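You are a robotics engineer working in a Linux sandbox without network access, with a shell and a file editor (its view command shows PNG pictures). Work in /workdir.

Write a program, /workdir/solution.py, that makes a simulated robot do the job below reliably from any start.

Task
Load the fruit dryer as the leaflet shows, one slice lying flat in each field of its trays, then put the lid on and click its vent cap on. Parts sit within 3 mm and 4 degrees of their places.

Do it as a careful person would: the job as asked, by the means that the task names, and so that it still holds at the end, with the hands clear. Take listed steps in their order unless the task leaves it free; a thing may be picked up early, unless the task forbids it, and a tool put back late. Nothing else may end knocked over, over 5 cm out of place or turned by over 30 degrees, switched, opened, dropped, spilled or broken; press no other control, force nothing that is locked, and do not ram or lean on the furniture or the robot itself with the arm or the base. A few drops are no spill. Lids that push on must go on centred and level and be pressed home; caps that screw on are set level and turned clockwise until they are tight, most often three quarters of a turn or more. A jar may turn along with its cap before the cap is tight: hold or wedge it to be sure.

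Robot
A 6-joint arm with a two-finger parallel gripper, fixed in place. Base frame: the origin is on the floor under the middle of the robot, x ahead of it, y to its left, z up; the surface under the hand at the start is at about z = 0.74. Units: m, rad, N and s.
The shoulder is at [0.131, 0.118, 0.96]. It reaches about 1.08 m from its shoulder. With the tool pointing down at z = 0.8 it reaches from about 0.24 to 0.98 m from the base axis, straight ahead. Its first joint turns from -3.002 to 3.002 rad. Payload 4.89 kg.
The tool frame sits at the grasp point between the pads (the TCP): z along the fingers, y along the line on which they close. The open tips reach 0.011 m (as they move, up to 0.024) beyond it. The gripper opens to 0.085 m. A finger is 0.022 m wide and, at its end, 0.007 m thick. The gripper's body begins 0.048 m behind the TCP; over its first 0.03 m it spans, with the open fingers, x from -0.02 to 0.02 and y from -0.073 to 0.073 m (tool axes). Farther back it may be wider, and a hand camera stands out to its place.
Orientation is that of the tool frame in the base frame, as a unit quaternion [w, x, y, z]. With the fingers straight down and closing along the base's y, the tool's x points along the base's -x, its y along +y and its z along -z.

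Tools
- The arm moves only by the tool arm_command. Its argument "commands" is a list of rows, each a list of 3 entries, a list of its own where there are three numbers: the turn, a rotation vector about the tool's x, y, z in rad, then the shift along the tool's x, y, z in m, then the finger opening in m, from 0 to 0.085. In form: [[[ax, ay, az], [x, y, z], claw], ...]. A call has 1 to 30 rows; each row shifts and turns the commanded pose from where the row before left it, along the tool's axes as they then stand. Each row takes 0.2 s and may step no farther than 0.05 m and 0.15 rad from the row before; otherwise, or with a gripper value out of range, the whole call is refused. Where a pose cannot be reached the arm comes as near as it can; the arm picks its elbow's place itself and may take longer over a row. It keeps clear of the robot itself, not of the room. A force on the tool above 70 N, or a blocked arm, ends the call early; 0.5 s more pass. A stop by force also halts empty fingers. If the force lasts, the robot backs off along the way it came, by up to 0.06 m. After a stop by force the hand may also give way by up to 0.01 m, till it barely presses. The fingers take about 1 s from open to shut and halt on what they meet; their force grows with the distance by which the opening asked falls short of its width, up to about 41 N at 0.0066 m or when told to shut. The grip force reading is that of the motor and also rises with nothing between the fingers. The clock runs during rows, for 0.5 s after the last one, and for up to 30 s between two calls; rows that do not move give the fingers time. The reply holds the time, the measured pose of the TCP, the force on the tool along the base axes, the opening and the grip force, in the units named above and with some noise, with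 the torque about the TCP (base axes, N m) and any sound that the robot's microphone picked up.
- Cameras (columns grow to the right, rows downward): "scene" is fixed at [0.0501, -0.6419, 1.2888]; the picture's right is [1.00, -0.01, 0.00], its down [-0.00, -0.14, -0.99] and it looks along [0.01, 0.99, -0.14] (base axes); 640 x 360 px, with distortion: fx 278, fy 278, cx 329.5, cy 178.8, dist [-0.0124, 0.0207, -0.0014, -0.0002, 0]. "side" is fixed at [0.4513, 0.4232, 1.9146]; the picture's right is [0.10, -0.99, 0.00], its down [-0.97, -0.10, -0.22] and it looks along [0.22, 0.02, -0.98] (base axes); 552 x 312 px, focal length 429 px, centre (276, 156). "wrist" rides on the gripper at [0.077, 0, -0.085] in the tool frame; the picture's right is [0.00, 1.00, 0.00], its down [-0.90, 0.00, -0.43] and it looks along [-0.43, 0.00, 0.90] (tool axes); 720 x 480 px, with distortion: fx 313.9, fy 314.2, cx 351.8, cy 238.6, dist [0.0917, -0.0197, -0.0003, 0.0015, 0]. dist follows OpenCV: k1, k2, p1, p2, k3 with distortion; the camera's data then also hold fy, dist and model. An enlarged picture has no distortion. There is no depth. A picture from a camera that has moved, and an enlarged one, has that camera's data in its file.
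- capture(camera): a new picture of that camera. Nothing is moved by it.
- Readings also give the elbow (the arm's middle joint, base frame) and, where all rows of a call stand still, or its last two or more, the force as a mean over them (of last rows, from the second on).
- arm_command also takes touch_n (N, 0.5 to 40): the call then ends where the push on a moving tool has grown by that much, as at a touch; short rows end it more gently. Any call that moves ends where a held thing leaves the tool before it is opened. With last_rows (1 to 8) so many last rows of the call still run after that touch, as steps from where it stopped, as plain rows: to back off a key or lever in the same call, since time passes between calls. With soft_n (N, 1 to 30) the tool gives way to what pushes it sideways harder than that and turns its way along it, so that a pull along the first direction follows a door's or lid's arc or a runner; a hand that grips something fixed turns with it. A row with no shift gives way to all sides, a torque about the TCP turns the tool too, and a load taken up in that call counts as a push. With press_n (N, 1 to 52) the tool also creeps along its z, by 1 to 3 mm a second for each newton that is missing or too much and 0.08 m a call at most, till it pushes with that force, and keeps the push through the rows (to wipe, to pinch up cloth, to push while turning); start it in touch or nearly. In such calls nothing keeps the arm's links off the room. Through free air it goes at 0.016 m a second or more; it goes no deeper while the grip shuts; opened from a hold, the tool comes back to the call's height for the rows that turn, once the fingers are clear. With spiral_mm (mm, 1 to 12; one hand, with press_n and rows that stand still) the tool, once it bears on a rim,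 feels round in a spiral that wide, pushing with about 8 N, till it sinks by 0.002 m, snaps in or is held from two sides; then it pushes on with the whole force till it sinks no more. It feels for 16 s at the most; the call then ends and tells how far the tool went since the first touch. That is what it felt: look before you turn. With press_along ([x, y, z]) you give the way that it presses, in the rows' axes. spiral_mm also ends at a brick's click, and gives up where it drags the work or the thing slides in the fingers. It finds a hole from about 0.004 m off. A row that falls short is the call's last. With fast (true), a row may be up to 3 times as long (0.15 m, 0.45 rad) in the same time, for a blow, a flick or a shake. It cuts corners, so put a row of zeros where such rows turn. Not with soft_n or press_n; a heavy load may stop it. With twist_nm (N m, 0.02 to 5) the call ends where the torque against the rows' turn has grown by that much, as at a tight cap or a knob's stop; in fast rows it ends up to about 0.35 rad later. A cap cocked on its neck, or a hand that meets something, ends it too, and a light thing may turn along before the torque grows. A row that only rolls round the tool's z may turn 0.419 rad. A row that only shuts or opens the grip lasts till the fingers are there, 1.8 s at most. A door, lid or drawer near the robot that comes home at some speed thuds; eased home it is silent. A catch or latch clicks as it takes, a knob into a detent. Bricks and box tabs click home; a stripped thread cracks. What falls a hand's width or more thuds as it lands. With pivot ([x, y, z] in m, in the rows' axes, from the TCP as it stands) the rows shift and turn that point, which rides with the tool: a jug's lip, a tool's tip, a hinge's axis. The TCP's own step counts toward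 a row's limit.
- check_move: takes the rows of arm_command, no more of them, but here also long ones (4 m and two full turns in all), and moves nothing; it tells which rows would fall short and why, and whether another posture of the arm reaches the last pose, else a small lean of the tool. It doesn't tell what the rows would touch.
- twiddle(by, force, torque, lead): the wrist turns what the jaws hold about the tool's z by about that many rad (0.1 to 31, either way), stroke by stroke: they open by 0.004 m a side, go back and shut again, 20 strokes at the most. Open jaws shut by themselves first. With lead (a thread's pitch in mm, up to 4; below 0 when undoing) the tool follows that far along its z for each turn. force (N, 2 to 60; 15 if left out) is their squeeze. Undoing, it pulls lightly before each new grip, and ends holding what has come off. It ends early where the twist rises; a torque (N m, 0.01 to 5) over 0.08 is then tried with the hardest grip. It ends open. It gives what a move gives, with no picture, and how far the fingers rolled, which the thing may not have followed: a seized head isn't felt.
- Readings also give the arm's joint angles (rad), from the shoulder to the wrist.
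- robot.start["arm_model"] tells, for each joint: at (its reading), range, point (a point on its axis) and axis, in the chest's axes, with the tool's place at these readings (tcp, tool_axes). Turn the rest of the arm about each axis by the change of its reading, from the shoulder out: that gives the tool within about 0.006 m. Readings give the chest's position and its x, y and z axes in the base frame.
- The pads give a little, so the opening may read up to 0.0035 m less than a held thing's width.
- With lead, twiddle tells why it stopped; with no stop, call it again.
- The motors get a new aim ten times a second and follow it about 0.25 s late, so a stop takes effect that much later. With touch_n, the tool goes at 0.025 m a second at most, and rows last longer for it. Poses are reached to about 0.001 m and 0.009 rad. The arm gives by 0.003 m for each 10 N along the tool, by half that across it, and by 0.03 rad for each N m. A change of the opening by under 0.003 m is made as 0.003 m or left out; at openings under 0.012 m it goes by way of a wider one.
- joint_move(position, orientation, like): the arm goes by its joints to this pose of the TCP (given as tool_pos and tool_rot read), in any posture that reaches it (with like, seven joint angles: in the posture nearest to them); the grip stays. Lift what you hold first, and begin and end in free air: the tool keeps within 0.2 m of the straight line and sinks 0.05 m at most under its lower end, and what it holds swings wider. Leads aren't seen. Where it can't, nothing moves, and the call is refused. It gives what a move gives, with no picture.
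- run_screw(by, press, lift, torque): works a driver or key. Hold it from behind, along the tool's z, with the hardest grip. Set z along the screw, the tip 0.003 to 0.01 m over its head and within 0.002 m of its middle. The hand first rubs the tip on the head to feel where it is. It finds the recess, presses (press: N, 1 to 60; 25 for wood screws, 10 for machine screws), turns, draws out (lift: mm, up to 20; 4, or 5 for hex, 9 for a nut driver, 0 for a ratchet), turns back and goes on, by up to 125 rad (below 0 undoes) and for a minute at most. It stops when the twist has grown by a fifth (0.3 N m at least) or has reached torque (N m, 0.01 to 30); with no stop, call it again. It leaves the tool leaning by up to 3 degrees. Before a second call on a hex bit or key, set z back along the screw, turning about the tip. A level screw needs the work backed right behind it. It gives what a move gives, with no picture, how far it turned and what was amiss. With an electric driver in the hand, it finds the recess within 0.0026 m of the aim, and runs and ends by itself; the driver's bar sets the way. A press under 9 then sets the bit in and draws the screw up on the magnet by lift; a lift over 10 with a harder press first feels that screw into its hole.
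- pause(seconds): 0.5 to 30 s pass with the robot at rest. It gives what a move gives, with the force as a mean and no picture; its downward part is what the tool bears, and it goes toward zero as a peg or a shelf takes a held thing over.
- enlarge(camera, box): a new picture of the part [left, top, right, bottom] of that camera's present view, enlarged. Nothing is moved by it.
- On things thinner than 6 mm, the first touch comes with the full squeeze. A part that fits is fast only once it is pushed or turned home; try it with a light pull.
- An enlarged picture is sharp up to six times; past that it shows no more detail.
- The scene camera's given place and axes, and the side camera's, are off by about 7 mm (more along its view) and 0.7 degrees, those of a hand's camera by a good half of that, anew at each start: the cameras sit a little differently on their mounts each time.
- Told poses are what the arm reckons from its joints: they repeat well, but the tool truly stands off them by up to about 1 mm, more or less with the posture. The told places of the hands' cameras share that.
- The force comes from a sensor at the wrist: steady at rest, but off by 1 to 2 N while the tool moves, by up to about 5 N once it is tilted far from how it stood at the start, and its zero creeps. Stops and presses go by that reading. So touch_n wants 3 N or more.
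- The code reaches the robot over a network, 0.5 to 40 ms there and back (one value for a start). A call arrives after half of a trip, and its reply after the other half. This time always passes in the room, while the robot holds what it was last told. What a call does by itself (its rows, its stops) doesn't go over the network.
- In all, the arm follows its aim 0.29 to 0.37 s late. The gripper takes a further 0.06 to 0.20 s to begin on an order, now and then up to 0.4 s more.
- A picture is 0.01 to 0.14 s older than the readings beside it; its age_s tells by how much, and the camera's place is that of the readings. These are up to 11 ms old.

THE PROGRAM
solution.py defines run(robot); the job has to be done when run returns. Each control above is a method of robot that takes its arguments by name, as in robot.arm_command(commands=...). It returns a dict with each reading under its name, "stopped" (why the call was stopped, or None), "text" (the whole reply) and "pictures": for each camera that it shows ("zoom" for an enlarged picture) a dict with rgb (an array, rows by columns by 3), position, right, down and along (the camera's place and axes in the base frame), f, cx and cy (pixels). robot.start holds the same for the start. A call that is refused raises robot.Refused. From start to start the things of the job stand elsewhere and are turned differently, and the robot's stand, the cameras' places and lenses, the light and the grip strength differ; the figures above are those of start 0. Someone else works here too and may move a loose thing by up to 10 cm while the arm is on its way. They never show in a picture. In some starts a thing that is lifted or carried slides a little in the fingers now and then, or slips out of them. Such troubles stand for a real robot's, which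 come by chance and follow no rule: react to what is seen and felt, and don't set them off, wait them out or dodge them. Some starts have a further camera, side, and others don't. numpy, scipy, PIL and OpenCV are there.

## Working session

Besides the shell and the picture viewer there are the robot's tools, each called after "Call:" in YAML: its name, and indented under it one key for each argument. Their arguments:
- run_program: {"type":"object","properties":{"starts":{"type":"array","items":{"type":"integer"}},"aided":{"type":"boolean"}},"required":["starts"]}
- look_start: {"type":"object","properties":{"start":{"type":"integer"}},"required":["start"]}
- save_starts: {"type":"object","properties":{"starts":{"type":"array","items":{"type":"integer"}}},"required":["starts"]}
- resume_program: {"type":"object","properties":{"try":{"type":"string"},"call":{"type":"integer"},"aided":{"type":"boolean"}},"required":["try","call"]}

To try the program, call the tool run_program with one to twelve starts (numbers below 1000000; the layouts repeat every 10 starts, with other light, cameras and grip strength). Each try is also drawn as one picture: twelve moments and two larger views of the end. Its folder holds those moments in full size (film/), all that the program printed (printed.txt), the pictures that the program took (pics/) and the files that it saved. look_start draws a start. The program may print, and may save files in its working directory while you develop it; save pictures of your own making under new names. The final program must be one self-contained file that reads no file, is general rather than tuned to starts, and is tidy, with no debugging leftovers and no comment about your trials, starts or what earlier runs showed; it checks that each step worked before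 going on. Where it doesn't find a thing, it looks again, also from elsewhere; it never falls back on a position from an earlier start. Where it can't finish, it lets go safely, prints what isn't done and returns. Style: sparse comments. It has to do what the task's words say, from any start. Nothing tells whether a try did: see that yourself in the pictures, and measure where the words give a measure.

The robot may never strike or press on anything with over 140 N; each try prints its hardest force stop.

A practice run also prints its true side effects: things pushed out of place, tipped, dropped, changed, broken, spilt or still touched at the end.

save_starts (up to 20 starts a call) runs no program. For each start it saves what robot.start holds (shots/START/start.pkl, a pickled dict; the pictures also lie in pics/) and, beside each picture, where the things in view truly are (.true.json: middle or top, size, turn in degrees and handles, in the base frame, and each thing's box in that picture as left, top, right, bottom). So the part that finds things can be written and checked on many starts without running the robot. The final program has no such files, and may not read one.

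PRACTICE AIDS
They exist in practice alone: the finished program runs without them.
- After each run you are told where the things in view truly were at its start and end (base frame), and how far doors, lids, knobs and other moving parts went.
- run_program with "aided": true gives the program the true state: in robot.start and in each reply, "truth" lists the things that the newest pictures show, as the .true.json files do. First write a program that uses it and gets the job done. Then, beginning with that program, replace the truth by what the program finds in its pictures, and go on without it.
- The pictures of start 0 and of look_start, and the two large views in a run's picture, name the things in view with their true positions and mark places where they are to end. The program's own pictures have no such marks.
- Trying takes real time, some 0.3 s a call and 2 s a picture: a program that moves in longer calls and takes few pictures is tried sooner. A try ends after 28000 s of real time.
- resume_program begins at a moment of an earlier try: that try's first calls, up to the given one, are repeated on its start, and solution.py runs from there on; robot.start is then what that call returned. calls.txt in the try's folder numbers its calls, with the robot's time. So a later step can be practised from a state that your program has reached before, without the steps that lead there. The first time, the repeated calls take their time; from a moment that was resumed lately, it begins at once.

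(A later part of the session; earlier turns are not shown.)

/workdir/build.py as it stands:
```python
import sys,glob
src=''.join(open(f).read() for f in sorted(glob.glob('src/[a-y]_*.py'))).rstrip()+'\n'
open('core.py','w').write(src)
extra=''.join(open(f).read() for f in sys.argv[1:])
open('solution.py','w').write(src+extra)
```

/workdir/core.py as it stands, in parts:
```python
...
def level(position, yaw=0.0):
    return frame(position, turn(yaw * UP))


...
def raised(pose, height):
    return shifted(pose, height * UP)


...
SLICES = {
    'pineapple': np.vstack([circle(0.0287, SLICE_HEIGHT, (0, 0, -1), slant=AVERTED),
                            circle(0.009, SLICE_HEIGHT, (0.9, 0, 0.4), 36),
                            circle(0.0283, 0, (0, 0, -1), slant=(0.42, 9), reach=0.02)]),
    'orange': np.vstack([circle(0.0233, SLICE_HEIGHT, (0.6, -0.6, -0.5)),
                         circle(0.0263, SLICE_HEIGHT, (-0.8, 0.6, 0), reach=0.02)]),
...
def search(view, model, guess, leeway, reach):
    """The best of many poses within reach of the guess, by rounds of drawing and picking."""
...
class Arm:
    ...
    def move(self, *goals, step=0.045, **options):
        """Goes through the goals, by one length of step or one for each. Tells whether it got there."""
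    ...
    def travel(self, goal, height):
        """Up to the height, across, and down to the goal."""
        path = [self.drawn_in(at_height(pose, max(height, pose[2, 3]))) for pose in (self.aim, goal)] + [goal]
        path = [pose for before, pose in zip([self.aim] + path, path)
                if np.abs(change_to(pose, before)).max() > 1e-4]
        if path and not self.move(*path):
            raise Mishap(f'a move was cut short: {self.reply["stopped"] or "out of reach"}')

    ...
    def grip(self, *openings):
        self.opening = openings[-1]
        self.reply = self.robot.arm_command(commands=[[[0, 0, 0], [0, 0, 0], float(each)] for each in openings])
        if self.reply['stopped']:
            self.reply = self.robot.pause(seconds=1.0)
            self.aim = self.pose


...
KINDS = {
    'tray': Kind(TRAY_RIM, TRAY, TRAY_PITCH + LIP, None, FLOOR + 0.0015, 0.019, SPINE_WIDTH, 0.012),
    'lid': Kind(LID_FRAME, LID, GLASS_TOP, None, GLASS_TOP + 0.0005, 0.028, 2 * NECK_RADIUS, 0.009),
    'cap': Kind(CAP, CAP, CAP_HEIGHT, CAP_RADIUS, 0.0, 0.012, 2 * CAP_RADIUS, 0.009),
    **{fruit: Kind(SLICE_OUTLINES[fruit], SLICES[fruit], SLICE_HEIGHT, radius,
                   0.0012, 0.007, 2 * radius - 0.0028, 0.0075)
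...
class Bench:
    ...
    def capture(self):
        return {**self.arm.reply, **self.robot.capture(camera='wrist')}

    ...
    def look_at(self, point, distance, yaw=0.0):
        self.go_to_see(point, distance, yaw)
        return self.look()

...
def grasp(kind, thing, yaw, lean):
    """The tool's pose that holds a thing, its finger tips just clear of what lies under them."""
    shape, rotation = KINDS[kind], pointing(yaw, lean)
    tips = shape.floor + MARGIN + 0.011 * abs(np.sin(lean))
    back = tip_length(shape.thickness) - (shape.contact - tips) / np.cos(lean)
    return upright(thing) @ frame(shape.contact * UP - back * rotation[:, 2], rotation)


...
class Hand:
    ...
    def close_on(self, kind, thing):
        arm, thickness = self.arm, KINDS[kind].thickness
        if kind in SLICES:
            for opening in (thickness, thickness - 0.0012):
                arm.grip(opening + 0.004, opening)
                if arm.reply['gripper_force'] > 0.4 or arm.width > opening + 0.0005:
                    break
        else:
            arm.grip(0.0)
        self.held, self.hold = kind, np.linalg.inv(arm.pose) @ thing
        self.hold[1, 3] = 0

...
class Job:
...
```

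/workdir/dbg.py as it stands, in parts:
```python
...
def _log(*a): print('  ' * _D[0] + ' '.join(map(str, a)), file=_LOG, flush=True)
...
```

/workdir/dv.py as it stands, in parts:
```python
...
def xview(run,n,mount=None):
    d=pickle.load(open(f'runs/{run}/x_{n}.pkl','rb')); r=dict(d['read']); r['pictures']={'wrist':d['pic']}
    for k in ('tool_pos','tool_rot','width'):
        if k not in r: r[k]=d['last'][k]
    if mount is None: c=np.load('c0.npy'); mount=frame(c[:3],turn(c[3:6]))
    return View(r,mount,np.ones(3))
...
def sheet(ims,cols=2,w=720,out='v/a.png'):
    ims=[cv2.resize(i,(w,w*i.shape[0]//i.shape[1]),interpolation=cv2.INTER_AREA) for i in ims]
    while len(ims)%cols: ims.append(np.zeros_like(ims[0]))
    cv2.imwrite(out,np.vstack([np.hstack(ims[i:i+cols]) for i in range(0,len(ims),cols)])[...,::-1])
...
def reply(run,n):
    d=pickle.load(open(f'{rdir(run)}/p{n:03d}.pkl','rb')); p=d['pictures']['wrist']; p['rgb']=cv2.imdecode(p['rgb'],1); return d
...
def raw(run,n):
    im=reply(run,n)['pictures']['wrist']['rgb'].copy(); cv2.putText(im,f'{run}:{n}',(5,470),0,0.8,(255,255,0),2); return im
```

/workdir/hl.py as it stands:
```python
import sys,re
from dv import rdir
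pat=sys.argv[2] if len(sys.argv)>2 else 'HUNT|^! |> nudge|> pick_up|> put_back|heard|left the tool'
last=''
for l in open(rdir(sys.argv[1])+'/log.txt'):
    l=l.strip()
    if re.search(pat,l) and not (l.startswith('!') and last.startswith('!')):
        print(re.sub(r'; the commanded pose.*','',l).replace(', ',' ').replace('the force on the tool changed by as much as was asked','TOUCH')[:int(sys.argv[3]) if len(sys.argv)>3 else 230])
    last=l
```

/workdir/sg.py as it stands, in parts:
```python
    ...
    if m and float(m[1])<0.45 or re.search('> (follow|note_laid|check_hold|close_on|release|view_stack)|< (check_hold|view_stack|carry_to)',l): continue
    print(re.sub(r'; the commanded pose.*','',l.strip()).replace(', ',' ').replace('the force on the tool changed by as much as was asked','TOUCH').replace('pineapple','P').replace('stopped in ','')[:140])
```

```bash
cd /workdir; grep -H "RES" runs/*/log.txt | cut -c1-330 | sed 's/runs\///; s/\/log.txt: */ /' | head -70
```

```text
014_start0 RES kiwi True 0.045 51.3/0.2 48.3/0.1 45.6/1.0 lift 45.6/0.7 okTrue z0.772 tilt0 P4 after 5
014_start0 RES kiwi True 0.044 50.5/0.1 47.1/0.0 42.9/1.2 lift 42.9/1.0 okTrue z0.771 tilt0 P6 after 7
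014_start0 RES kiwi True 0.043 49.8/0.0 46.7/0.1 43.3/1.0 lift 43.3/0.7 okTrue z0.771 tilt0 P8 after 9
014_start0 RES kiwi True 0.042 47.9/0.1 45.2/0.2 41.4/1.6 lift 41.4/1.5 okTrue z0.771 tilt0 P10 after 11
014_start0 RES kiwi True 0.041 47.5/0.1 44.5/0.1* 40.3/3.1 lift 40.3/2.8 okTrue z0.771 tilt0 P12 after 13
014_start0 RES kiwi True 0.04 46.4/0.1 43.3/0.9 39.9/3.4 lift 39.9/3.7 okTrue z0.771 tilt0 P14 after 15
014_start0 RES kiwi False 0.045 44.8/1.3 lift 44.8/0.5 okTrue z0.772 tilt0 P17 after 18
014_start0 RES kiwi False 0.044 44.1/0.9 lift 44.1/0.2 okTrue z0.772 tilt0 P19 after 20
014_start0 RES kiwi False 0.043 43.3/0.7 lift 43.3/0.9 okTrue z0.771 tilt0 P21 after 22
014_start0 RES kiwi False 0.042 42.9/0.9* lift 42.6/0.4 okTrue z0.772 tilt0 P23 after 24
014_start0 RES kiwi False 0.041 40.7/2.1 lift 40.7/0.6 okTrue z0.771 tilt0 P25 after 26
014_start0 RES kiwi False 0.04 40.3/1.9 lift 40.3/1.4 okTrue z0.771 tilt0 P27 after 28
014_start0 RES kiwi True 0.043 49.0/0.0 46.0/0.1 43.7/0.6 lift 43.7/1.1 okTrue z0.771 tilt0 P30 after 31
014_start0 RES kiwi True 0.043 49.0/0.0 46.4/0.1 42.2/2.0 lift 42.2/2.1 okTrue z0.771 tilt0 P32 after 33
014_start0 RES kiwi True 0.043 49.8/0.0 46.7/0.1 43.3/0.8 lift 43.3/1.0 okTrue z0.771 tilt0 P34 after 35
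014_start0 RES orange True 0.055 60.8/0.0 58.1/0.0 55.1/0.9 lift 55.1/0.8 okTrue z0.772 tilt0 P37 after 38
014_start0 RES orange True 0.054 60.0/0.1 57.4/0.1 54.7/1.7 lift 54.7/1.4 okTrue z0.772 tilt0 P39 after 40
014_start0 RES orange True 0.053 59.7/0.0 56.6/0.1 54.0/3.9 lift 54.0/3.7 okTrue z0.771 tilt0 P41 after 42
014_start0 RES orange True 0.052 58.5/0.1 55.5/0.2 52.4/1.2* lift 52.4/1.3 okTrue z0.772 tilt0 P43 after 44
014_start0 RES pineapple True 0.057 63.1/0.0 60.0/0.0 57.8/1.4 lift 57.8/1.2 okTrue z0.771 tilt0 P46 after 47
014_start0 RES pineapple True 0.056 62.3/0.1 59.7/0.1 57.4/4.8* lift 57.4/3.9 okTrue z0.772 tilt0 P48 after 49
014_start0 RES pineapple True 0.055 61.9/0.0 58.1/0.5 56.6/9.1 lift 56.6/9.0 okTrue z0.772 tilt0 P50 after 51
014_start0 RES pineapple True 0.054 60.0/0.0 57.8/1.7 56.6/9.3 lift 56.6/9.3 okTrue z0.772 tilt0 P52 after 53
014_start1 RES kiwi True 0.045 51.2/0.1 48.3/0.1 45.4/0.3 lift 45.4/0.5 okTrue z0.772 tilt0 P4 after 5
014_start1 RES kiwi True 0.044 50.6/0.0 47.4/0.1 44.5/0.4* lift 44.5/0.6 okTrue z0.772 tilt0 P6 after 7
014_start1 RES kiwi True 0.043 49.3/0.0 46.1/0.1 43.2/1.5 lift 43.2/1.2 okTrue z0.771 tilt0 P8 after 9
014_start1 RES kiwi True 0.042 48.0/0.1 45.1/0.7 41.9/1.4 lift 41.9/1.4 okTrue z0.771 tilt0 P10 after 11
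014_start1 RES kiwi True 0.041 47.7/0.0 44.2/0.7 41.6/1.6 lift 41.6/1.4 okTrue z0.771 tilt0 P12 after 13
014_start1 RES kiwi True 0.04 46.4/0.0 50.9/1.1* 40.6/2.2 lift 40.6/2.1 okTrue z0.771 tilt0 P14 after 15
014_start1 RES kiwi False 0.045 45.4/0.3 lift 46.1/0.4 okTrue z0.772 tilt0 P17 after 18
014_start1 RES kiwi False 0.044 44.2/0.3 lift 44.2/0.6 okTrue z0.772 tilt0 P19 after 20
014_start1 RES kiwi False 0.043 43.2/1.0 lift 43.2/1.0 okTrue z0.772 tilt0 P21 after 22
014_start1 RES kiwi False 0.042 42.9/1.4 lift 42.9/0.9 okTrue z0.772 tilt0 P23 after 24
014_start1 RES kiwi False 0.041 45.1/1.3* lift 41.6/1.9 okTrue z0.772 tilt0 P25 after 26
014_start1 RES kiwi False 0.04 40.6/2.6 lift 40.6/2.0 okTrue z0.772 tilt0 P27 after 28
014_start1 RES kiwi True 0.043 49.6/0.1 46.4/0.1 43.2/1.9 lift 43.2/0.0 okTrue z0.772 tilt0 P30 after 31
014_start1 RES kiwi True 0.043 49.3/0.0 46.1/0.1 43.2/0.9 lift 43.2/1.2 okTrue z0.771 tilt0 P32 after 33
014_start1 RES kiwi True 0.043 48.6/0.2 46.1/0.0 43.2/1.1 lift 43.2/0.5 okTrue z0.772 tilt0 P34 after 35
014_start1 RES orange True 0.055 61.1/0.1 57.9/0.0 55.7/0.8 lift 55.7/0.3 okTrue z0.772 tilt0 P37 after 38
014_start1 RES orange True 0.054 60.5/0.1 57.3/0.2 59.5/1.8* lift 54.7/0.0 okTrue z0.772 tilt0 P39 after 40
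014_start1 RES orange True 0.053 59.5/0.1 57.0/0.0 53.8/3.0 lift 53.8/2.6 okTrue z0.771 tilt0 P41 after 42
014_start1 RES orange True 0.052 58.2/0.1 55.7/0.0 53.1/4.3 lift 53.1/4.1 okTrue z0.772 tilt0 P43 after 44
014_start1 RES pineapple True 0.057 63.7/0.1 60.8/0.0 57.6/0.0 lift 57.6/0.0 okTrue z0.757 tilt0 P46 after 47
014_start1 RES pineapple True 0.056 62.7/0.2 59.5/0.0 57.3/0.7 lift 57.3/1.4 okTrue z0.772 tilt0 P48 after 49
014_start1 RES pineapple True 0.055 60.8/0.0 57.9/0.1 56.3/4.5 lift 56.3/5.3 okTrue z0.772 tilt0 P50 after 51
014_start1 RES pineapple True 0.054 60.2/0.1 57.3/0.1 56.0/7.9 lift 56.0/7.6 okTrue z0.771 tilt0 P52 after 53
014_start3 RES kiwi True 0.045 51.2/0.1 48.4/0.1 45.6/0.4 lift 45.6/0.3 okTrue z0.772 tilt0 P4 after 5
014_start3 RES kiwi True 0.044 50.4/0.0 47.3/0.1 44.9/0.1* lift 44.4/0.2 okTrue z0.772 tilt0 P6 after 7
014_start3 RES kiwi True 0.043 49.2/0.0 46.4/0.1 42.8/1.6 lift 42.8/1.1 okTrue z0.772 tilt0 P8 after 9
014_start3 RES kiwi True 0.042 48.8/0.0 46.0/0.5 42.8/1.4* lift 42.8/0.4 okTrue z0.772 tilt0 P10 after 11
014_start3 RES kiwi True 0.041 46.8/0.1 43.9/1.1 43.9/0.8* lift 41.5/0.1 okFalse z0.757 tilt0 P12 after 13
014_start3 RES kiwi True 0.04 46.0/0.0 43.7/1.2 42.8/0.3* lift 40.4/0.0 okTrue z0.756 tilt0 P14 after 15
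014_start3 RES kiwi False 0.045 45.1/0.3 lift 45.1/0.2 okTrue z0.772 tilt0 P17 after 18
014_start3 RES kiwi False 0.044 44.4/0.5* lift 44.4/0.2 okTrue z0.772 tilt0 P19 after 20
014_start3 RES kiwi False 0.043 43.7/0.7 lift 43.7/0.4 okTrue z0.772 tilt0 P21 after 22
014_start3 RES kiwi False 0.042 43.2/1.0* lift 42.8/1.0 okTrue z0.772 tilt0 P23 after 24
014_start3 RES kiwi False 0.041 41.3/2.6 lift 41.3/1.5 okTrue z0.771 tilt0 P25 after 26
014_start3 RES kiwi False 0.04 39.1/3.4 lift 39.1/0.0 okTrue z0.757 tilt0 P27 after 28
014_start3 RES kiwi True 0.043 49.6/0.1 46.8/0.1 43.2/1.0 lift 43.2/1.1 okTrue z0.772 tilt0 P30 after 31
014_start3 RES kiwi True 0.043 49.9/0.1 46.0/0.1 42.8/1.4 lift 42.4/1.1 okTrue z0.772 tilt0 P32 after 33
014_start3 RES kiwi True 0.043 49.2/0.1 46.4/0.0 42.4/1.6 lift 42.4/1.2 okTrue z0.771 tilt0 P34 after 35
014_start3 RES orange True 0.055 61.2/0.0 58.0/0.1 55.6/0.6 lift 55.6/0.6 okTrue z0.772 tilt0 P37 after 38
014_start3 RES orange True 0.054 60.4/0.0 57.1/0.0 54.4/3.2 lift 54.4/3.6 okTrue z0.771 tilt0 P39 after 40
014_start3 RES orange True 0.053 58.8/0.1 55.9/0.2 59.2/0.9* lift 53.6/1.5 okTrue z0.772 tilt0 P41 after 42
014_start3 RES orange True 0.052 58.3/0.1 55.2/0.1 52.8/4.2 lift 52.8/4.0 okTrue z0.772 tilt0 P43 after 44
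014_start3 RES pineapple True 0.057 63.6/0.1 60.4/0.1 58.0/1.5 lift 58.0/1.0 okTrue z0.773 tilt0 P46 after 47
014_start3 RES pineapple True 0.056 62.8/0.1 58.8/0.0 57.1/3.6 lift 57.1/3.4 okTrue z0.772 tilt0 P48 after 49
014_start3 RES pineapple True 0.055 61.2/0.0 58.0/0.0 57.1/6.6 lift 57.1/6.2 okTrue z0.772 tilt0 P50 after 51
014_start3 RES pineapple True 0.054 60.7/0.0 58.0/0.7 56.9/9.1 lift 56.9/9.1 okTrue z0.772 tilt0 P52 after 53
017_start2 RES [0 0] [-0.5 -0.5 14.8] [0.2 0.  0.2] [0.4, 0.1, 2.0]
```

```bash
cd /workdir; for d in runs/015_start0 runs/015_start3 runs/018_start0 runs/018_start3 runs/020_start5; do echo $d; awk '/> put_cap/{f=1} f' $d/log.txt | grep -E "#[0-9]+ t|fit " | tail -22 | sed 's/; the commanded pose.*//' | cut -c1-250; done
```

```text
runs/015_start0
runs/015_start3
runs/018_start0
      fit V80 120 [0.5593 0.8656 0.7390 y0.0 t0.0] -> [0.5589 0.8645 0.7382 y-0.0 t0.8] sup 1.00 sp 0.13
        #246 t482.3 n14 [0.5568, 0.8597, 0.7643] F [-0.5, -0.1, -0.2] w 0.0562 0.0
        #247 t484.5 n1 [0.5567, 0.8594, 0.7644] F [-0.4, 0.1, -0.5] w 0.0372 39.8
        fit V81 120 [0.5590 0.8645 0.7382 y-114.3 t0.0] -> [0.5595 0.8646 0.7377 y-114.3 t0.0] sup 1.00 sp 0.08
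      #249 t491.4 n30 [0.6824, 0.6093, 0.9317] F [-0.7, -0.2, 0.0] w 0.0372 39.3
      #250 t493.9 n9 [0.7645, 0.4468, 0.9323] F [-1.0, 0.7, -0.3] w 0.0372 39.2
        fit V82 120 [0.7694 0.4501 0.9056 y-141.0 t0.2] -> [0.7676 0.4486 0.9008 y-141.0 t0.3] sup 0.73 sp 0.12
        #252 t497.9 n14 [0.7659, 0.4481, 0.9144] F [-0.7, 0.6, 0.9] w 0.0372 39.2 stopped in row 14: the force on the tool changed by as much as was asked
    #253 t502.1 n3 [0.7645, 0.4475, 0.8977] F [-0.7, 0.1, 1.2] w 0.0372 39.1 the tool went since the first touch: [-0.0014, -0.0007, -0.0166] heard: snap stopped in row 3: it sank and bears again, or is held from two sides
      #254 t503.4 n1 [0.7645, 0.4474, 0.8976] F [-0.7, 0.1, 0.7] w 0.0543 0.1
      #255 t505.0 n4 [0.7647, 0.4473, 0.9321] F [-1.0, 0.2, -0.2] w 0.0543 0.0
  #256 t510.3 n23 [0.7907, 0.448, 1.0373] F [-0.1, -0.2, -0.6] w 0.0851 0.1
    fit V83 1136 [0.7695 0.4501 0.8531 y-95.2 t0.0] -> [0.7697 0.4512 0.8527 y-95.3 t0.0] sup 0.76 sp 0.12
  fit V83 120 [0.7697 0.4512 0.8731 y-95.3 t0.0] -> [0.7703 0.4511 0.8690 y-95.3 t0.0] sup 0.96 sp 0.19
    #258 t512.0 n4 [0.77, 0.4519, 0.9462] F [-0.2, -0.1, -0.5] w 0.0125 0.1
      #259 t515.7 n16 [0.7702, 0.4514, 0.9169] F [0.1, -0.4, 1.2] w 0.0125 0.1 stopped in row 16: the force on the tool changed by as much as was asked
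    #260 t522.4 n30 [0.7703, 0.4516, 0.9164] F [-3.3, -1.9, 26.5] w 0.0129 1.3
    #261 t523.4 n1 [0.7704, 0.4516, 0.9164] F [-3.6, -1.2, 26.4] w 0.0129 1.2
    #262 t525.1 n5 [0.7701, 0.4516, 0.9414] F [-0.4, 0.1, -0.1] w 0.0125 0.1
  #263 t526.6 n4 [0.7907, 0.4485, 1.037] F [-0.3, 0.0, -0.6] w 0.0851 0.1
    fit V84 1136 [0.7697 0.4512 0.8531 y-95.3 t0.0] -> [0.7699 0.4512 0.8529 y-95.3 t0.0] sup 0.77 sp 0.12
  fit V84 120 [0.7699 0.4512 0.8731 y-95.3 t0.0] -> [0.7705 0.4511 0.8692 y-95.3 t0.0] sup 0.97 sp 0.19
runs/018_start3
runs/020_start5
      fit V194 120 [0.6218 0.8750 0.7403 y0.0 t0.0] -> [0.6213 0.8735 0.7405 y-0.0 t0.0] sup 1.00 sp 0.19
        #555 t1051.3 n14 [0.6177, 0.8651, 0.7667] F [0.7, -1.6, 2.1] w 0.0564 0.0
        #556 t1053.2 n1 [0.618, 0.865, 0.7668] F [0.6, -1.3, 2.1] w 0.038 23.2
        fit V195 120 [0.6221 0.8731 0.7405 y-116.8 t0.0] -> [0.6218 0.8737 0.7405 y-116.8 t0.0] sup 1.00 sp 0.07
      #558 t1059.9 n30 [0.7079, 0.5949, 0.9128] F [0.6, -1.6, 1.3] w 0.038 23.3
      #559 t1062.7 n11 [0.7668, 0.4187, 0.9321] F [0.5, -0.8, 1.5] w 0.038 23.2
        fit V196 120 [0.7740 0.4250 0.9058 y-142.5 t0.1] -> [0.7739 0.4250 0.9052 y-142.5 t0.1] sup 1.00 sp 0.07
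        #561 t1066.4 n15 [0.7666, 0.4193, 0.9085] F [-0.1, -1.8, 1.4] w 0.038 23.2
    #562 t1074.0 n3 [0.7639, 0.4166, 0.9004] F [1.4, 0.0, 3.1] w 0.038 23.6 the tool went since the first touch: [-0.0031, -0.0027, 0.0002] stopped in row 3: it sank and bears again, or is held from two sides
      #563 t1075.2 n1 [0.7638, 0.4163, 0.9001] F [0.4, -1.5, 2.0] w 0.054 0.1
      #564 t1076.7 n4 [0.7636, 0.4164, 0.9358] F [0.5, -1.8, 1.6] w 0.054 0.1
  #565 t1082.5 n26 [0.7949, 0.4282, 1.0382] F [-0.7, -0.2, -0.6] w 0.0852 0.1
    fit V197 1136 [0.7737 0.4257 0.8544 y-88.8 t0.0] -> [0.7715 0.4232 0.8544 y-89.0 t0.0] sup 0.78 sp 0.12
  fit V197 120 [0.7715 0.4232 0.8744 y-89.0 t0.0] -> [0.7718 0.4228 0.8718 y-89.0 t0.0] sup 0.96 sp 0.18
    #567 t1084.1 n4 [0.7716, 0.4229, 0.9478] F [-0.3, 0.5, -0.2] w 0.0123 0.1
      #568 t1087.8 n16 [0.7717, 0.4231, 0.9189] F [-0.4, -0.1, 0.5] w 0.0123 0.1 stopped in row 16: the force on the tool changed by as much as was asked
    #569 t1094.5 n30 [0.772, 0.4234, 0.9172] F [-3.1, -1.1, 23.7] w 0.0127 0.5 heard: snap
    #570 t1095.3 n1 [0.772, 0.4235, 0.9172] F [-1.8, -1.5, 25.4] w 0.0127 0.6
    #571 t1096.9 n5 [0.7716, 0.4235, 0.9432] F [-0.4, 0.4, -0.8] w 0.0123 0.1
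  #572 t1098.4 n4 [0.792, 0.4259, 1.0397] F [-1.3, -0.2, -0.8] w 0.0852 0.1
    fit V198 1136 [0.7715 0.4232 0.8544 y-89.0 t0.0] -> [0.7717 0.4231 0.8545 y-89.0 t0.1] sup 0.77 sp 0.12
  fit V198 120 [0.7717 0.4231 0.8744 y-89.0 t0.0] -> [0.7725 0.4230 0.8705 y-89.0 t0.0] sup 0.92 sp 0.20
```

```bash
cd /workdir; for d in runs/020_start1 runs/020_start5 runs/020_start18; do echo $d; awk '{a[NR]=$0} END{for(i=1;i<=NR;i++) if(a[i]~/> close_on  (pine|kiwi|oran)/){ split(a[i+1],p," w "); split(p[2],q," "); if(q[2]>8){for(j=i-9;j<=i+9;j++) print a[j]; print "--"}}}' $d/log.txt | sed 's/; the commanded pose.*//; s/^ *//' | grep -v "^fit\|lies_free" | cut -c1-250; done
```

```text
runs/020_start1
> lay  orange (0.0740 0.0390)
> take  orange [0.7475 0.2647 0.7519 y97.1 t0.0] ((0.8779 0.0000) (0.6279 0.0000) (1.1279 0.0000))
#426 t857.9 n15 [0.7483, 0.2651, 0.824] F [-0.4, -0.5, 0.2] w 0.0678 0.1
#427 PIC 150
#428 t863.8 n26 [0.7483, 0.264, 0.7687] F [-0.4, -0.3, 1.3] w 0.0678 0.1 stopped in row 26: the force on the tool changed by as much as was asked
< lower  [0.7475 0.2642 0.7758 y-101.1 t180.0] 0.0110 = -0.0071
#429 t864.9 n2 [0.747, 0.2649, 0.7747] F [-0.3, -0.3, -0.1] w 0.0678 0.0
> close_on  orange [0.7477 0.2647 0.7523 y78.9 t0.0]
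#430 t866.2 n2 [0.7468, 0.2649, 0.7755] F [-0.5, -0.4, 1.6] w 0.0512 27.3
> check_hold 
#431 PIC 151
! check_hold Mishap('the orange does not lie in the fingers as it should')
! take Mishap('the orange does not lie in the fingers as it should')
! lay Mishap('the orange does not lie in the fingers as it should')
! fill Mishap('the orange does not lie in the fingers as it should')
--
runs/020_start5
> lay  pineapple (0.0000 0.0390)
> take  pineapple [0.6221 0.2424 0.7522 y0.0 t0.1] ((0.8064 0.0000) (0.5564 0.0000) (1.0564 0.0000))
#77 t154.1 n11 [0.6218, 0.2425, 0.8241] F [-0.8, 0.9, -0.4] w 0.0705 0.1
#78 PIC 29
#79 t159.8 n26 [0.6216, 0.2414, 0.7678] F [-0.7, 0.9, 0.6] w 0.0705 0.2 stopped in row 26: the force on the tool changed by as much as was asked
< lower  [0.6223 0.2409 0.7747 y-133.8 t180.0] 0.0110 = -0.0069
#80 t160.9 n2 [0.6224, 0.241, 0.7747] F [-0.7, 0.8, -0.6] w 0.0705 0.1
> close_on  pineapple [0.6224 0.2409 0.7523 y46.2 t0.0]
#81 t162.1 n2 [0.6224, 0.241, 0.7751] F [-0.3, 1.2, 0.3] w 0.0549 21.4
> check_hold 
#82 PIC 30
< check_hold = V30
< take = [0.6224 0.2409 0.7523 y46.2 t0.0]
> carry_to  [0.8120 0.4258 0.8074 y46.2 t0.0]
#83 t163.1 n18 [0.6228, 0.2406, 0.8091] F [0.0, 0.0, -0.9] w 0.0553 0.1 stopped in row 3: the held thing left the tool
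--
> lay  kiwi (-0.0740 -0.0390)
> take  kiwi [0.6218 0.1591 0.7527 y111.5 t0.0] ((0.9177 0.0000) (0.6677 0.0000) (1.1677 0.0000))
#407 t778.4 n12 [0.6223, 0.1582, 0.8271] F [-0.4, 1.2, 0.2] w 0.0584 0.1
#408 PIC 146
#409 t783.7 n26 [0.6227, 0.1593, 0.7712] F [-1.1, 0.6, 0.3] w 0.0584 0.1 stopped in row 23: the force on the tool changed by as much as was asked
< lower  [0.6225 0.1595 0.7753 y-127.4 t180.0] 0.0110 = -0.0041
#410 t784.7 n2 [0.6226, 0.1591, 0.776] F [0.3, -0.6, -1.8] w 0.0584 0.0
> close_on  kiwi [0.6222 0.1591 0.7522 y52.6 t0.0]
#411 t786.2 n2 [0.6227, 0.1589, 0.7765] F [0.4, -0.7, -0.6] w 0.04 14.5
> check_hold 
#412 PIC 147
< check_hold = V147
< take = [0.6222 0.1591 0.7522 y52.6 t0.0]
> carry_to  [0.7331 0.4984 0.8354 y46.1 t0.0]
#413 t787.1 n22 [0.6225, 0.1593, 0.8037] F [-0.5, 0.8, -0.8] w 0.0439 0.1 stopped in row 2: the held thing left the tool
--
runs/020_start18
> lay  orange (0.0000 0.0390)
> take  orange [0.6830 0.0777 0.7513 y0.0 t0.0] ((0.6703 0.0000) (0.4203 0.0000) (0.9203 0.0000))
#277 t560.9 n13 [0.6816, 0.0773, 0.8243] F [0.2, -0.3, 0.0] w 0.0683 0.0
#278 PIC 94
#279 t566.7 n26 [0.6828, 0.0778, 0.768] F [0.0, -0.1, 0.7] w 0.0683 0.1 stopped in row 26: the force on the tool changed by as much as was asked
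< lower  [0.6836 0.0779 0.7742 y-141.6 t180.0] 0.0110 = -0.0062
#280 t567.9 n2 [0.6837, 0.0781, 0.7744] F [0.0, 0.0, -0.5] w 0.0683 0.0
> close_on  orange [0.6836 0.0778 0.7518 y38.4 t0.0]
#281 t569.2 n2 [0.6838, 0.0781, 0.7748] F [-0.6, -0.2, 2.6] w 0.0524 15.9
> check_hold 
#282 PIC 95
< check_hold = V95
< take = [0.6836 0.0778 0.7518 y38.4 t0.0]
> carry_to  [0.8037 0.4298 0.8344 y45.3 t0.0]
#283 t570.0 n28 [0.6836, 0.0782, 0.7959] F [0.0, -0.4, -0.9] w 0.0532 0.1 stopped in row 2: the held thing left the tool
--
```

```bash
cd /workdir; cat > t28.py <<'E'
import re,glob,sys,numpy as np
TH={'pine':0.0552,'oran':0.0532,'kiwi':0.0432}
for run in sys.argv[1:]:
  rows=[]
  for d in sorted(glob.glob(f'runs/{run}_start*')):
    L=open(d+'/log.txt').read().split('\n'); t=None;w0=None
    for i,l in enumerate(L):
        m=re.search(r'#\d+ t(\S+) n(\d+) .* w (\S+) (\S+)',l)
        if m:
            if '> close_on' in L[i-1] and L[i-1].split()[2][:4] in TH:
                k=L[i-1].split()[2][:4]
                nx=[re.search(r' w (\S+) (\S+)(.*)',x) for x in L[i+1:i+14] if re.search(r'#\d+ t',x)]
                rows.append((k,round(float(m[1])-t,1),round((float(m[3])-TH[k])*1e3,1),float(m[4]),round((w0-TH[k])*1e3,1),'stop' in l,round((float(nx[0][1])-TH[k])*1e3,1),float(nx[0][2]),'left' in nx[0][3],d[9:]))
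            t=float(m[1]);w0=float(m[3])
  print(run,len(rows))
  for k in TH:
    R=[r for r in rows if r[0]==k]
    print(k,'dur',np.percentile([r[1] for r in R],[0,25,50,75,100]),'dw',np.percentile([r[2] for r in R],[0,10,50,90,100]).round(1),'F',np.percentile([r[3] for r in R],[0,10,50,90,100]).round(1))
  for r in rows:
    if r[3]>7 or r[2]<-1 or r[5] or r[8]: print('   ',r)
E
python t28.py 015 018 019 020
```

```text
015 0Traceback (most recent call last):
  File "/workdir/t28.py", line 18, in <module>
    print(k,'dur',np.percentile([r[1] for r in R],[0,25,50,75,100]),'dw',np.percentile([r[2] for r in R],[0,10,50,90,100]).round(1),'F',np.percentile([r[3] for r in R],[0,10,50,90,100]).round(1))
                  ~~~~~~~~~~~~~^^^^^^^^^^^^^^^^^^^^^^^^^^^^^^^^^^^^
    return _quantile_unchecked(
        a, q, axis, out, overwrite_input, method, keepdims, weights)
    return _ureduce(a,
                    func=_quantile_ureduce_func,
    ...<5 lines>...
                    overwrite_input=overwrite_input,
                    method=method)
    r = func(a, **kwargs)
    result = _quantile(arr,
                       quantiles=q,
    ...<2 lines>...
                       out=out,
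                       weights=wgt)
    slices_having_nans = np.isnan(arr[-1, ...])
                                  ~~~^^^^^^^^^
IndexError: index -1 is out of bounds for axis 0 with size 0
```

```bash
cd /workdir; python t28.py 018 019 020; grep -A14 "#83 t163.1" runs/020_start5/log.txt | sed 's/; the commanded pose.*//; s/^ *//' | cut -c1-200; python hl.py 20/1 '#43[0-5] |PIC 15[12]' 200
```

```text
018 81
pine dur [1.  1.2 1.2 1.3 2.2] dw [0.4 1.  1.7 2.  2.2] F [1.4 2.3 4.5 6.6 8. ]
oran dur [1.2 1.2 1.3 1.3 1.5] dw [0.8 0.8 1.2 1.2 1.2] F [1.8 2.1 2.9 3.1 3.3]
kiwi dur [1.1   1.2   1.3   1.325 2.2  ] dw [-0.3  0.   0.4  0.5  1. ] F [0.5 0.6 1.  1.3 1.6]
    ('pine', 1.1, 1.7, 3.6, 14.9, False, 0.0, 0.0, True, 'start3')
    ('pine', 1.2, 1.7, 3.8, 15.1, False, 0.0, 0.0, True, 'start3')
    ('pine', 1.9, 1.7, 4.0, 14.9, False, -0.4, 0.2, True, 'start3')
    ('pine', 1.2, 1.9, 8.0, 14.4, False, 1.9, 7.8, False, 'start3')
    ('pine', 1.2, 1.7, 2.9, 13.9, False, -1.6, 0.1, True, 'start3')
    ('pine', 1.2, 1.7, 4.3, 13.9, False, 0.0, 0.1, True, 'start3')
    ('pine', 1.3, 1.7, 6.2, 14.4, False, -0.8, 0.2, True, 'start3')
    ('pine', 1.5, 1.9, 8.0, 14.4, False, 1.9, 5.8, False, 'start3')
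    ('pine', 1.2, 1.9, 4.3, 13.9, False, 0.0, 0.1, True, 'start3')
    ('pine', 2.1, 1.3, 3.2, 15.7, True, 1.3, 3.3, False, 'start8')
    ('kiwi', 2.2, 1.0, 0.9, 14.7, True, 0.3, 0.5, False, 'start9')
019 123
pine dur [1.  1.2 1.3 1.3 1.7] dw [0.7 0.8 1.5 2.  2.1] F [1.  1.6 3.4 5.6 6.2]
oran dur [1.  1.2 1.3 1.3 2.5] dw [-2.5 -0.   1.1  1.7  6.9] F [ 0.   0.6  2.4  3.9 26.2]
kiwi dur [1.  1.2 1.3 1.3 1.9] dw [-0.3  0.   0.4  0.5  0.7] F [0.1 0.5 1.  1.4 1.6]
    ('oran', 1.8, -0.1, 0.0, 15.6, True, -0.1, 0.1, False, 'start1')
    ('oran', 2.1, 1.9, 3.9, 14.4, True, 1.1, 2.7, False, 'start13')
    ('oran', 1.0, -2.0, 26.2, 14.4, False, 0.1, 0.0, True, 'start13')
    ('oran', 1.9, 6.9, 1.0, 14.4, True, 1.1, 2.9, False, 'start13')
    ('oran', 2.0, 5.3, 1.9, 14.9, True, 1.1, 2.4, False, 'start13')
    ('oran', 1.2, 1.1, 2.9, 14.9, False, 0.9, 2.2, True, 'start13')
    ('oran', 2.2, 1.1, 1.0, 14.4, True, 1.1, 1.2, False, 'start13')
    ('oran', 2.5, 0.9, 1.5, 14.4, True, 0.9, 1.1, False, 'start13')
    ('oran', 1.1, -0.4, 25.6, 14.4, False, 1.7, 1.1, True, 'start13')
    ('oran', 1.0, 1.7, 3.0, 14.4, False, 1.1, 2.4, True, 'start13')
    ('oran', 1.2, 1.7, 2.7, 14.4, False, 1.9, 1.5, True, 'start13')
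    ('oran', 1.4, -2.5, 20.4, 14.4, False, 1.9, 0.0, True, 'start13')
    ('oran', 1.9, 0.9, 0.6, 14.4, True, 0.9, 1.2, False, 'start13')
    ('oran', 1.7, 0.4, 1.3, 14.4, True, 0.4, 0.7, False, 'start13')
    ('pine', 1.3, 1.5, 4.8, 15.5, False, -0.3, 0.1, True, 'start7')
    ('pine', 1.3, 1.5, 2.8, 15.3, False, -0.1, 0.1, True, 'start7')
    ('oran', 1.9, 2.4, 0.0, 15.7, True, 0.1, 1.8, False, 'start7')
020 123
pine dur [1.2  1.3  1.45 1.5  2.2 ] dw [-0.3  0.7  1.6  2.   2.1] F [ 0.1  1.8  4.6  6.1 21.4]
oran dur [1.2 1.3 1.4 1.5 2.4] dw [-2.   0.3  0.9  1.3  1.7] F [ 0.1  1.6  2.3  3.7 27.3]
kiwi dur [1.2 1.3 1.4 1.5 2.1] dw [-3.2  0.   0.3  0.6  4.9] F [ 0.1  0.6  1.1  1.6 14.5]
    ('kiwi', 1.8, 1.0, 1.1, 15.0, True, 1.0, 1.1, False, 'start1')
    ('oran', 1.3, -2.0, 27.3, 14.6, False, 2.8, 0.2, False, 'start1')
    ('kiwi', 1.2, 0.0, 1.4, 14.8, False, 0.0, 1.1, True, 'start13')
    ('oran', 1.5, 1.1, 2.7, 15.2, False, 0.1, 0.1, True, 'start13')
    ('oran', 1.3, -0.8, 15.9, 15.1, False, 0.0, 0.1, True, 'start18')
    ('oran', 1.5, 0.8, 1.3, 15.1, False, 0.0, 0.1, True, 'start18')
    ('kiwi', 1.9, 4.9, 0.8, 15.1, True, 0.0, 0.2, False, 'start18')
    ('pine', 1.2, -0.3, 21.4, 15.3, False, 0.1, 0.1, True, 'start5')
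    ('kiwi', 1.5, -3.2, 14.5, 15.2, False, 0.7, 0.1, True, 'start5')
#83 t163.1 n18 [0.6228, 0.2406, 0.8091] F [0.0, 0.0, -0.9] w 0.0553 0.1 stopped in row 3: the held thing left the tool
> check_hold 
#84 PIC 31
! check_hold Mishap('the pineapple does not lie in the fingers as it should')
! carry_to Mishap('the pineapple does not lie in the fingers as it should')
! lay Mishap('the pineapple does not lie in the fingers as it should')
! fill Mishap('the pineapple does not lie in the fingers as it should')
> let_go 
> holding 
#85 PIC 32
< holding = True
> put_back 
> resting_pose 
< resting_pose = [0.5384 0.1581 0.7751 y-133.8 t179.9]
#86 t165.4 n7 [0.5387, 0.1584, 0.8021] F [-0.7, 1.2, 0.0] w 0.0553 0.0
#430 t866.2 n2 [0.7468 0.2649 0.7755] F [-0.5 -0.4 1.6] w 0.0512 27.3
#431 PIC 151
#432 t867.2 n1 [0.7469 0.2648 0.7743] F [-0.7 -0.3 -0.2] w 0.056 0.2
#433 t869.3 n7 [0.7471 0.2649 0.9151] F [-0.6 -0.3 -0.2] w 0.056 0.2
#434 t870.6 n1 [0.7472 0.2649 0.9151] F [-0.5 0.1 -0.3] w 0.0851 0.2
#435 t872.3 n5 [0.7605 0.206 1.0235] F [-0.4 -0.5 -0.6] w 0.0851 0.1
#436 PIC 152
```

```bash
cd /workdir; cat > t29.py <<'E'
from dv import *
L=[('20/1',150),('20/1',151),('20/5',29),('20/5',30),('20/5',147),('20/18',95)]
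sheet([raw(r,n)[100:400,160:560] for r,n in L],3,440)
for r,n in L+[('20/1',152),('20/5',31),('20/5',146),('20/5',148),('20/18',94),('20/18',96)]:
    d=reply(r,n); p=np.array(d['tool_pos'])
    x=min([x for x in d['truth'] if any(f in x['name'] for f in SLICES)],key=lambda x:np.hypot(*(x['centre']-p)[:2]))
    print(r,n,p,d['width'],d['gripper_force'],x['name'],x['centre'],x['tilt'])
E
python t29.py
```

```text
20/1 150 [0.7483 0.2651 0.824 ] 0.0678 0.1 orange slice [0.747, 0.264, 0.757] 0
20/1 151 [0.7468 0.2649 0.7755] 0.0512 27.3 orange slice [0.747, 0.264, 0.757] 0
20/5 29 [0.6218 0.2425 0.8241] 0.0705 0.1 pineapple ring [0.623, 0.241, 0.757] 0
20/5 30 [0.6224 0.241  0.7751] 0.0549 21.4 pineapple ring [0.622, 0.241, 0.757] 0
20/5 147 [0.6227 0.1589 0.7765] 0.04 14.5 kiwi slice [0.622, 0.159, 0.757] 0
20/18 95 [0.6838 0.0781 0.7748] 0.0524 15.9 orange slice [0.685, 0.078, 0.757] 0
20/1 152 [0.7605 0.206  1.0235] 0.0851 0.1 orange slice [0.747, 0.264, 0.757] 0
20/5 31 [0.6228 0.2406 0.8091] 0.0553 0.1 pineapple ring [0.622, 0.241, 0.757] 0
20/5 146 [0.6223 0.1582 0.8271] 0.0584 0.1 kiwi slice [0.623, 0.159, 0.757] 0
20/5 148 [0.6225 0.1593 0.8037] 0.0439 0.1 kiwi slice [0.622, 0.159, 0.757] 0
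20/18 94 [0.6816 0.0773 0.8243] 0.0683 0.0 orange slice [0.685, 0.078, 0.757] 0
20/18 96 [0.6836 0.0782 0.7959] 0.0532 0.1 orange slice [0.685, 0.078, 0.757] 0
```

View /workdir/v/a.png

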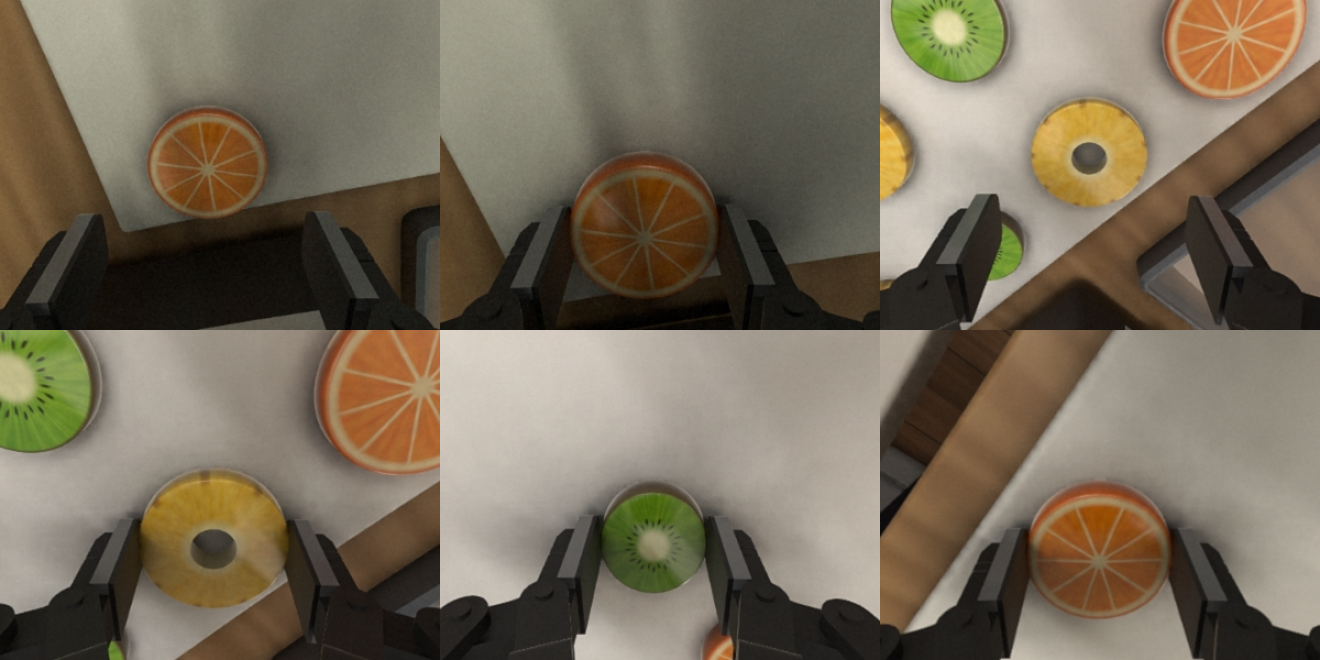

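```bash
cd /workdir; cat > t30.py <<'E'
import re,glob,sys,numpy as np
TH={'pine':0.0552,'oran':0.0532,'kiwi':0.0432}
rows=[]
for run in sys.argv[1:]:
  for d in sorted(glob.glob(f'runs/{run}_start*')):
    L=open(d+'/log.txt').read().split('\n'); H=[]
    for i,l in enumerate(L):
        m=re.search(r'#\d+ t(\S+) n(\d+) (\[.*?\]) F (\[.*?\]) w (\S+) (\S+)',l)
        if m:
            H.append((eval(m[3]),eval(m[4]),float(m[5]),float(m[6]),'stopped' in l))
            if '> close_on' in L[i-1] and L[i-1].split()[2][:4] in TH and H[-3][4] and H[-1][0][2]<0.78:
                k=L[i-1].split()[2][:4]
                rows.append((k,H[-3][0][2],H[-2][0][2],H[-1][0][2]-H[-2][0][2],H[-1][1][2]-H[-2][1][2],H[-1][2]-TH[k],H[-1][3],H[-1][4],d[5:]))
for k in TH:
    R=sorted([r for r in rows if r[0]==k],key=lambda r:r[2])
    A=np.array([r[1:7] for r in R if r[6]<9])
    print(k,len(R)); print(np.percentile(A*[1e3,1e3,1e3,1,1e3,1],[0,10,50,90,100],axis=0).round(1))
    for r in R:
        if r[6]>9 or r[7]: print('  ',(np.array(r[1:7])*[1e3,1e3,1e3,1,1e3,1]).round(1),r[7:])
E
python t30.py 018 019 020; cat x_grip.py
```

```text
pine 123
[[ 7.672e+02  7.710e+02 -1.100e+00 -4.000e-01 -3.000e-01  1.000e-01]
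 [ 7.675e+02  7.739e+02  0.000e+00  0.000e+00  7.000e-01  1.800e+00]
 [ 7.681e+02  7.746e+02  2.000e-01  4.000e-01  1.600e+00  4.000e+00]
 [ 7.686e+02  7.752e+02  3.000e-01  7.000e-01  2.000e+00  5.900e+00]
 [ 7.701e+02  7.762e+02  1.300e+00  2.400e+00  2.200e+00  7.000e+00]]
   [ 7.678e+02  7.747e+02  4.000e-01  9.000e-01 -3.000e-01  2.140e+01] (False, '020_start5')
   [ 7.685e+02  7.751e+02 -4.000e-01  6.000e-01  1.300e+00  3.200e+00] (True, '018_start8')
oran 58
[[ 7.678e+02  7.736e+02 -6.000e-01 -3.000e-01 -4.000e-01  0.000e+00]
 [ 7.682e+02  7.742e+02  1.000e-01  1.000e-01  8.000e-01  1.400e+00]
 [ 7.689e+02  7.750e+02  3.000e-01  6.000e-01  1.100e+00  2.300e+00]
 [ 7.700e+02  7.762e+02  4.000e-01  1.100e+00  1.300e+00  3.100e+00]
 [ 7.707e+02  7.770e+02  1.400e+00  2.000e+00  2.400e+00  5.000e+00]]
   [ 7.680e+02  7.744e+02  4.000e-01  3.100e+00 -8.000e-01  1.590e+01] (False, '020_start18')
   [768.7 774.7   0.8   1.7  -2.   27.3] (False, '020_start1')
   [ 7.686e+02  7.752e+02 -6.000e-01  7.000e-01 -1.000e-01  0.000e+00] (True, '019_start1')
   [ 7.697e+02  7.762e+02 -2.000e-01  0.000e+00  2.400e+00  0.000e+00] (True, '019_start7')
kiwi 56
[[ 7.703e+02  7.752e+02 -5.000e-01 -2.000e-01 -3.000e-01  1.000e-01]
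 [ 7.707e+02  7.754e+02  1.000e-01  2.000e-01  0.000e+00  5.000e-01]
 [ 7.712e+02  7.761e+02  3.000e-01  7.000e-01  4.000e-01  1.000e+00]
 [ 7.716e+02  7.766e+02  4.000e-01  1.100e+00  5.000e-01  1.600e+00]
 [ 7.717e+02  7.767e+02  1.200e+00  2.000e+00  4.900e+00  1.700e+00]]
   [ 7.705e+02  7.753e+02 -5.000e-01  1.000e-01  4.900e+00  8.000e-01] (True, '020_start18')
   [7.714e+02 7.759e+02 7.000e-01 2.000e-01 1.000e+00 9.000e-01] (True, '018_start9')
   [ 7.712e+02  7.760e+02  5.000e-01  1.200e+00 -3.200e+00  1.450e+01] (False, '020_start5')

def _run(robot):
    job = Job(robot); arm, bench = job.arm, job.bench
    bench.look_at(np.array([0.64, 0.17, 0.75]), 0.42, 0.2)
    truth = robot.capture(camera='wrist')['truth']
    def of(name): return sorted([np.array(t['centre']) for t in truth if name in t['name']], key=lambda c: c[0])
    plan = [('kiwi', 0, True, (45, 44, 43, 42, 41, 40)), ('kiwi', 1, False, (45, 44, 43, 42, 41, 40)), ('kiwi', 2, True, (43, 43, 43)),
            ('orange', 0, True, (55, 54, 53, 52)), ('pineapple', 0, True, (57, 56, 55, 54))]
    for fruit, i, stepped, asks in plan:
        c = of(fruit)[i]; D = 2 * SLICE_RADIUS[fruit]
        pose = frame((c[0], c[1], 0.752 + 0.0035 + tip_length(D - 0.003)), pointing(0.8))
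        arm.opening = D + 0.012
        arm.travel(raised(pose, 0.03), 0.85)
        r = robot.capture(camera='wrist'); _log('REF', fruit, r['n'])
        for ask in asks:
            ask /= 1e3
            arm.move(pose, step=0.01)
            out = []
            for o in ([ask + 0.0062, ask + 0.0031, ask] if stepped else [ask]):
                arm.opening = o
                arm.reply = robot.arm_command(commands=[[[0, 0, 0], [0, 0, 0], o]])
                out.append(f'{arm.width*1e3:.1f}/{arm.reply["gripper_force"]}' + ('*' if arm.reply['stopped'] else ''))
            arm.aim = pose
            ok = arm.move(raised(pose, 0.015), step=0.01)
            r = robot.capture(camera='wrist')
            t = min([t for t in r['truth'] if fruit in t['name']], key=lambda t: np.linalg.norm(np.array(t['centre']) - c))
            out.append(f'lift {arm.width*1e3:.1f}/{arm.reply["gripper_force"]} ok{ok} z{t["centre"][2]} tilt{t["tilt"]} P{r["n"]}')
            arm.move(pose, step=0.01)
            arm.grip(D + 0.012)
            arm.move(raised(pose, 0.03), step=0.015)
            r = robot.capture(camera='wrist')
            _log('RES', fruit, stepped, ask, *out, 'after', r['n'])
```

```bash
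cd /workdir; cat > x_grip2.py <<'E'

def _run(robot):
    job = Job(robot); arm, bench = job.arm, job.bench
    bench.look_at(np.array([0.68, 0.17, 0.75]), 0.42, 0.2)
    truth = robot.capture(camera='wrist')['truth']
    rnd = np.random.default_rng(1)
    Z = [[0, 0, 0], [0, 0, 0]]
    things = [(f, np.array(t['centre'])) for t in truth for f in SLICES if f in t['name']]
    things = [t for t in things if t[0] != 'pineapple'] + [t for t in things if t[0] == 'pineapple'][:2]
    for fruit, c in things:
        shape = KINDS[fruit]; T = shape.thickness
        for k, yaw in enumerate((0.8, -0.8, 0.45)):
            pose = grasp(fruit, level((c[0], c[1], 0.752)), yaw, 0.0)
            arm.opening = T + 0.015
            arm.travel(raised(pose, 0.03), 0.8)
            for s in list(rnd.permutation(6)) + list(rnd.permutation(6)):
                up = {4: 0.002, 5: -0.001}.get(s, 0)
                arm.opening = T + 0.015
                arm.move(raised(pose, up), step=0.015)
                rows = {1: [Z + [T + 0.004], Z + [T]], 2: [Z + [T + 0.001]],
                        3: [Z + [T + 0.0062], Z + [T + 0.0031], [[0, 0, 0], [0, 0, -0.0005], T], [[0, 0, 0], [0, 0, -0.0005], T]]}.get(s, [Z + [T]])
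                r = arm.reply = robot.arm_command(commands=rows)
                r2 = arm.reply = robot.pause(seconds=0.5)
                _log('RES', fruit, s, round((r['width'] - T) * 1e3, 1), r['gripper_force'], bool(r['stopped']), round((r2['width'] - T) * 1e3, 1), r2['gripper_force'])
                arm.aim = arm.pose
                arm.grip(T + 0.015)
            arm.move(raised(pose, 0.03), step=0.015)
E
python build.py dbg.py x_grip2.py
```

```text
(no output)
```

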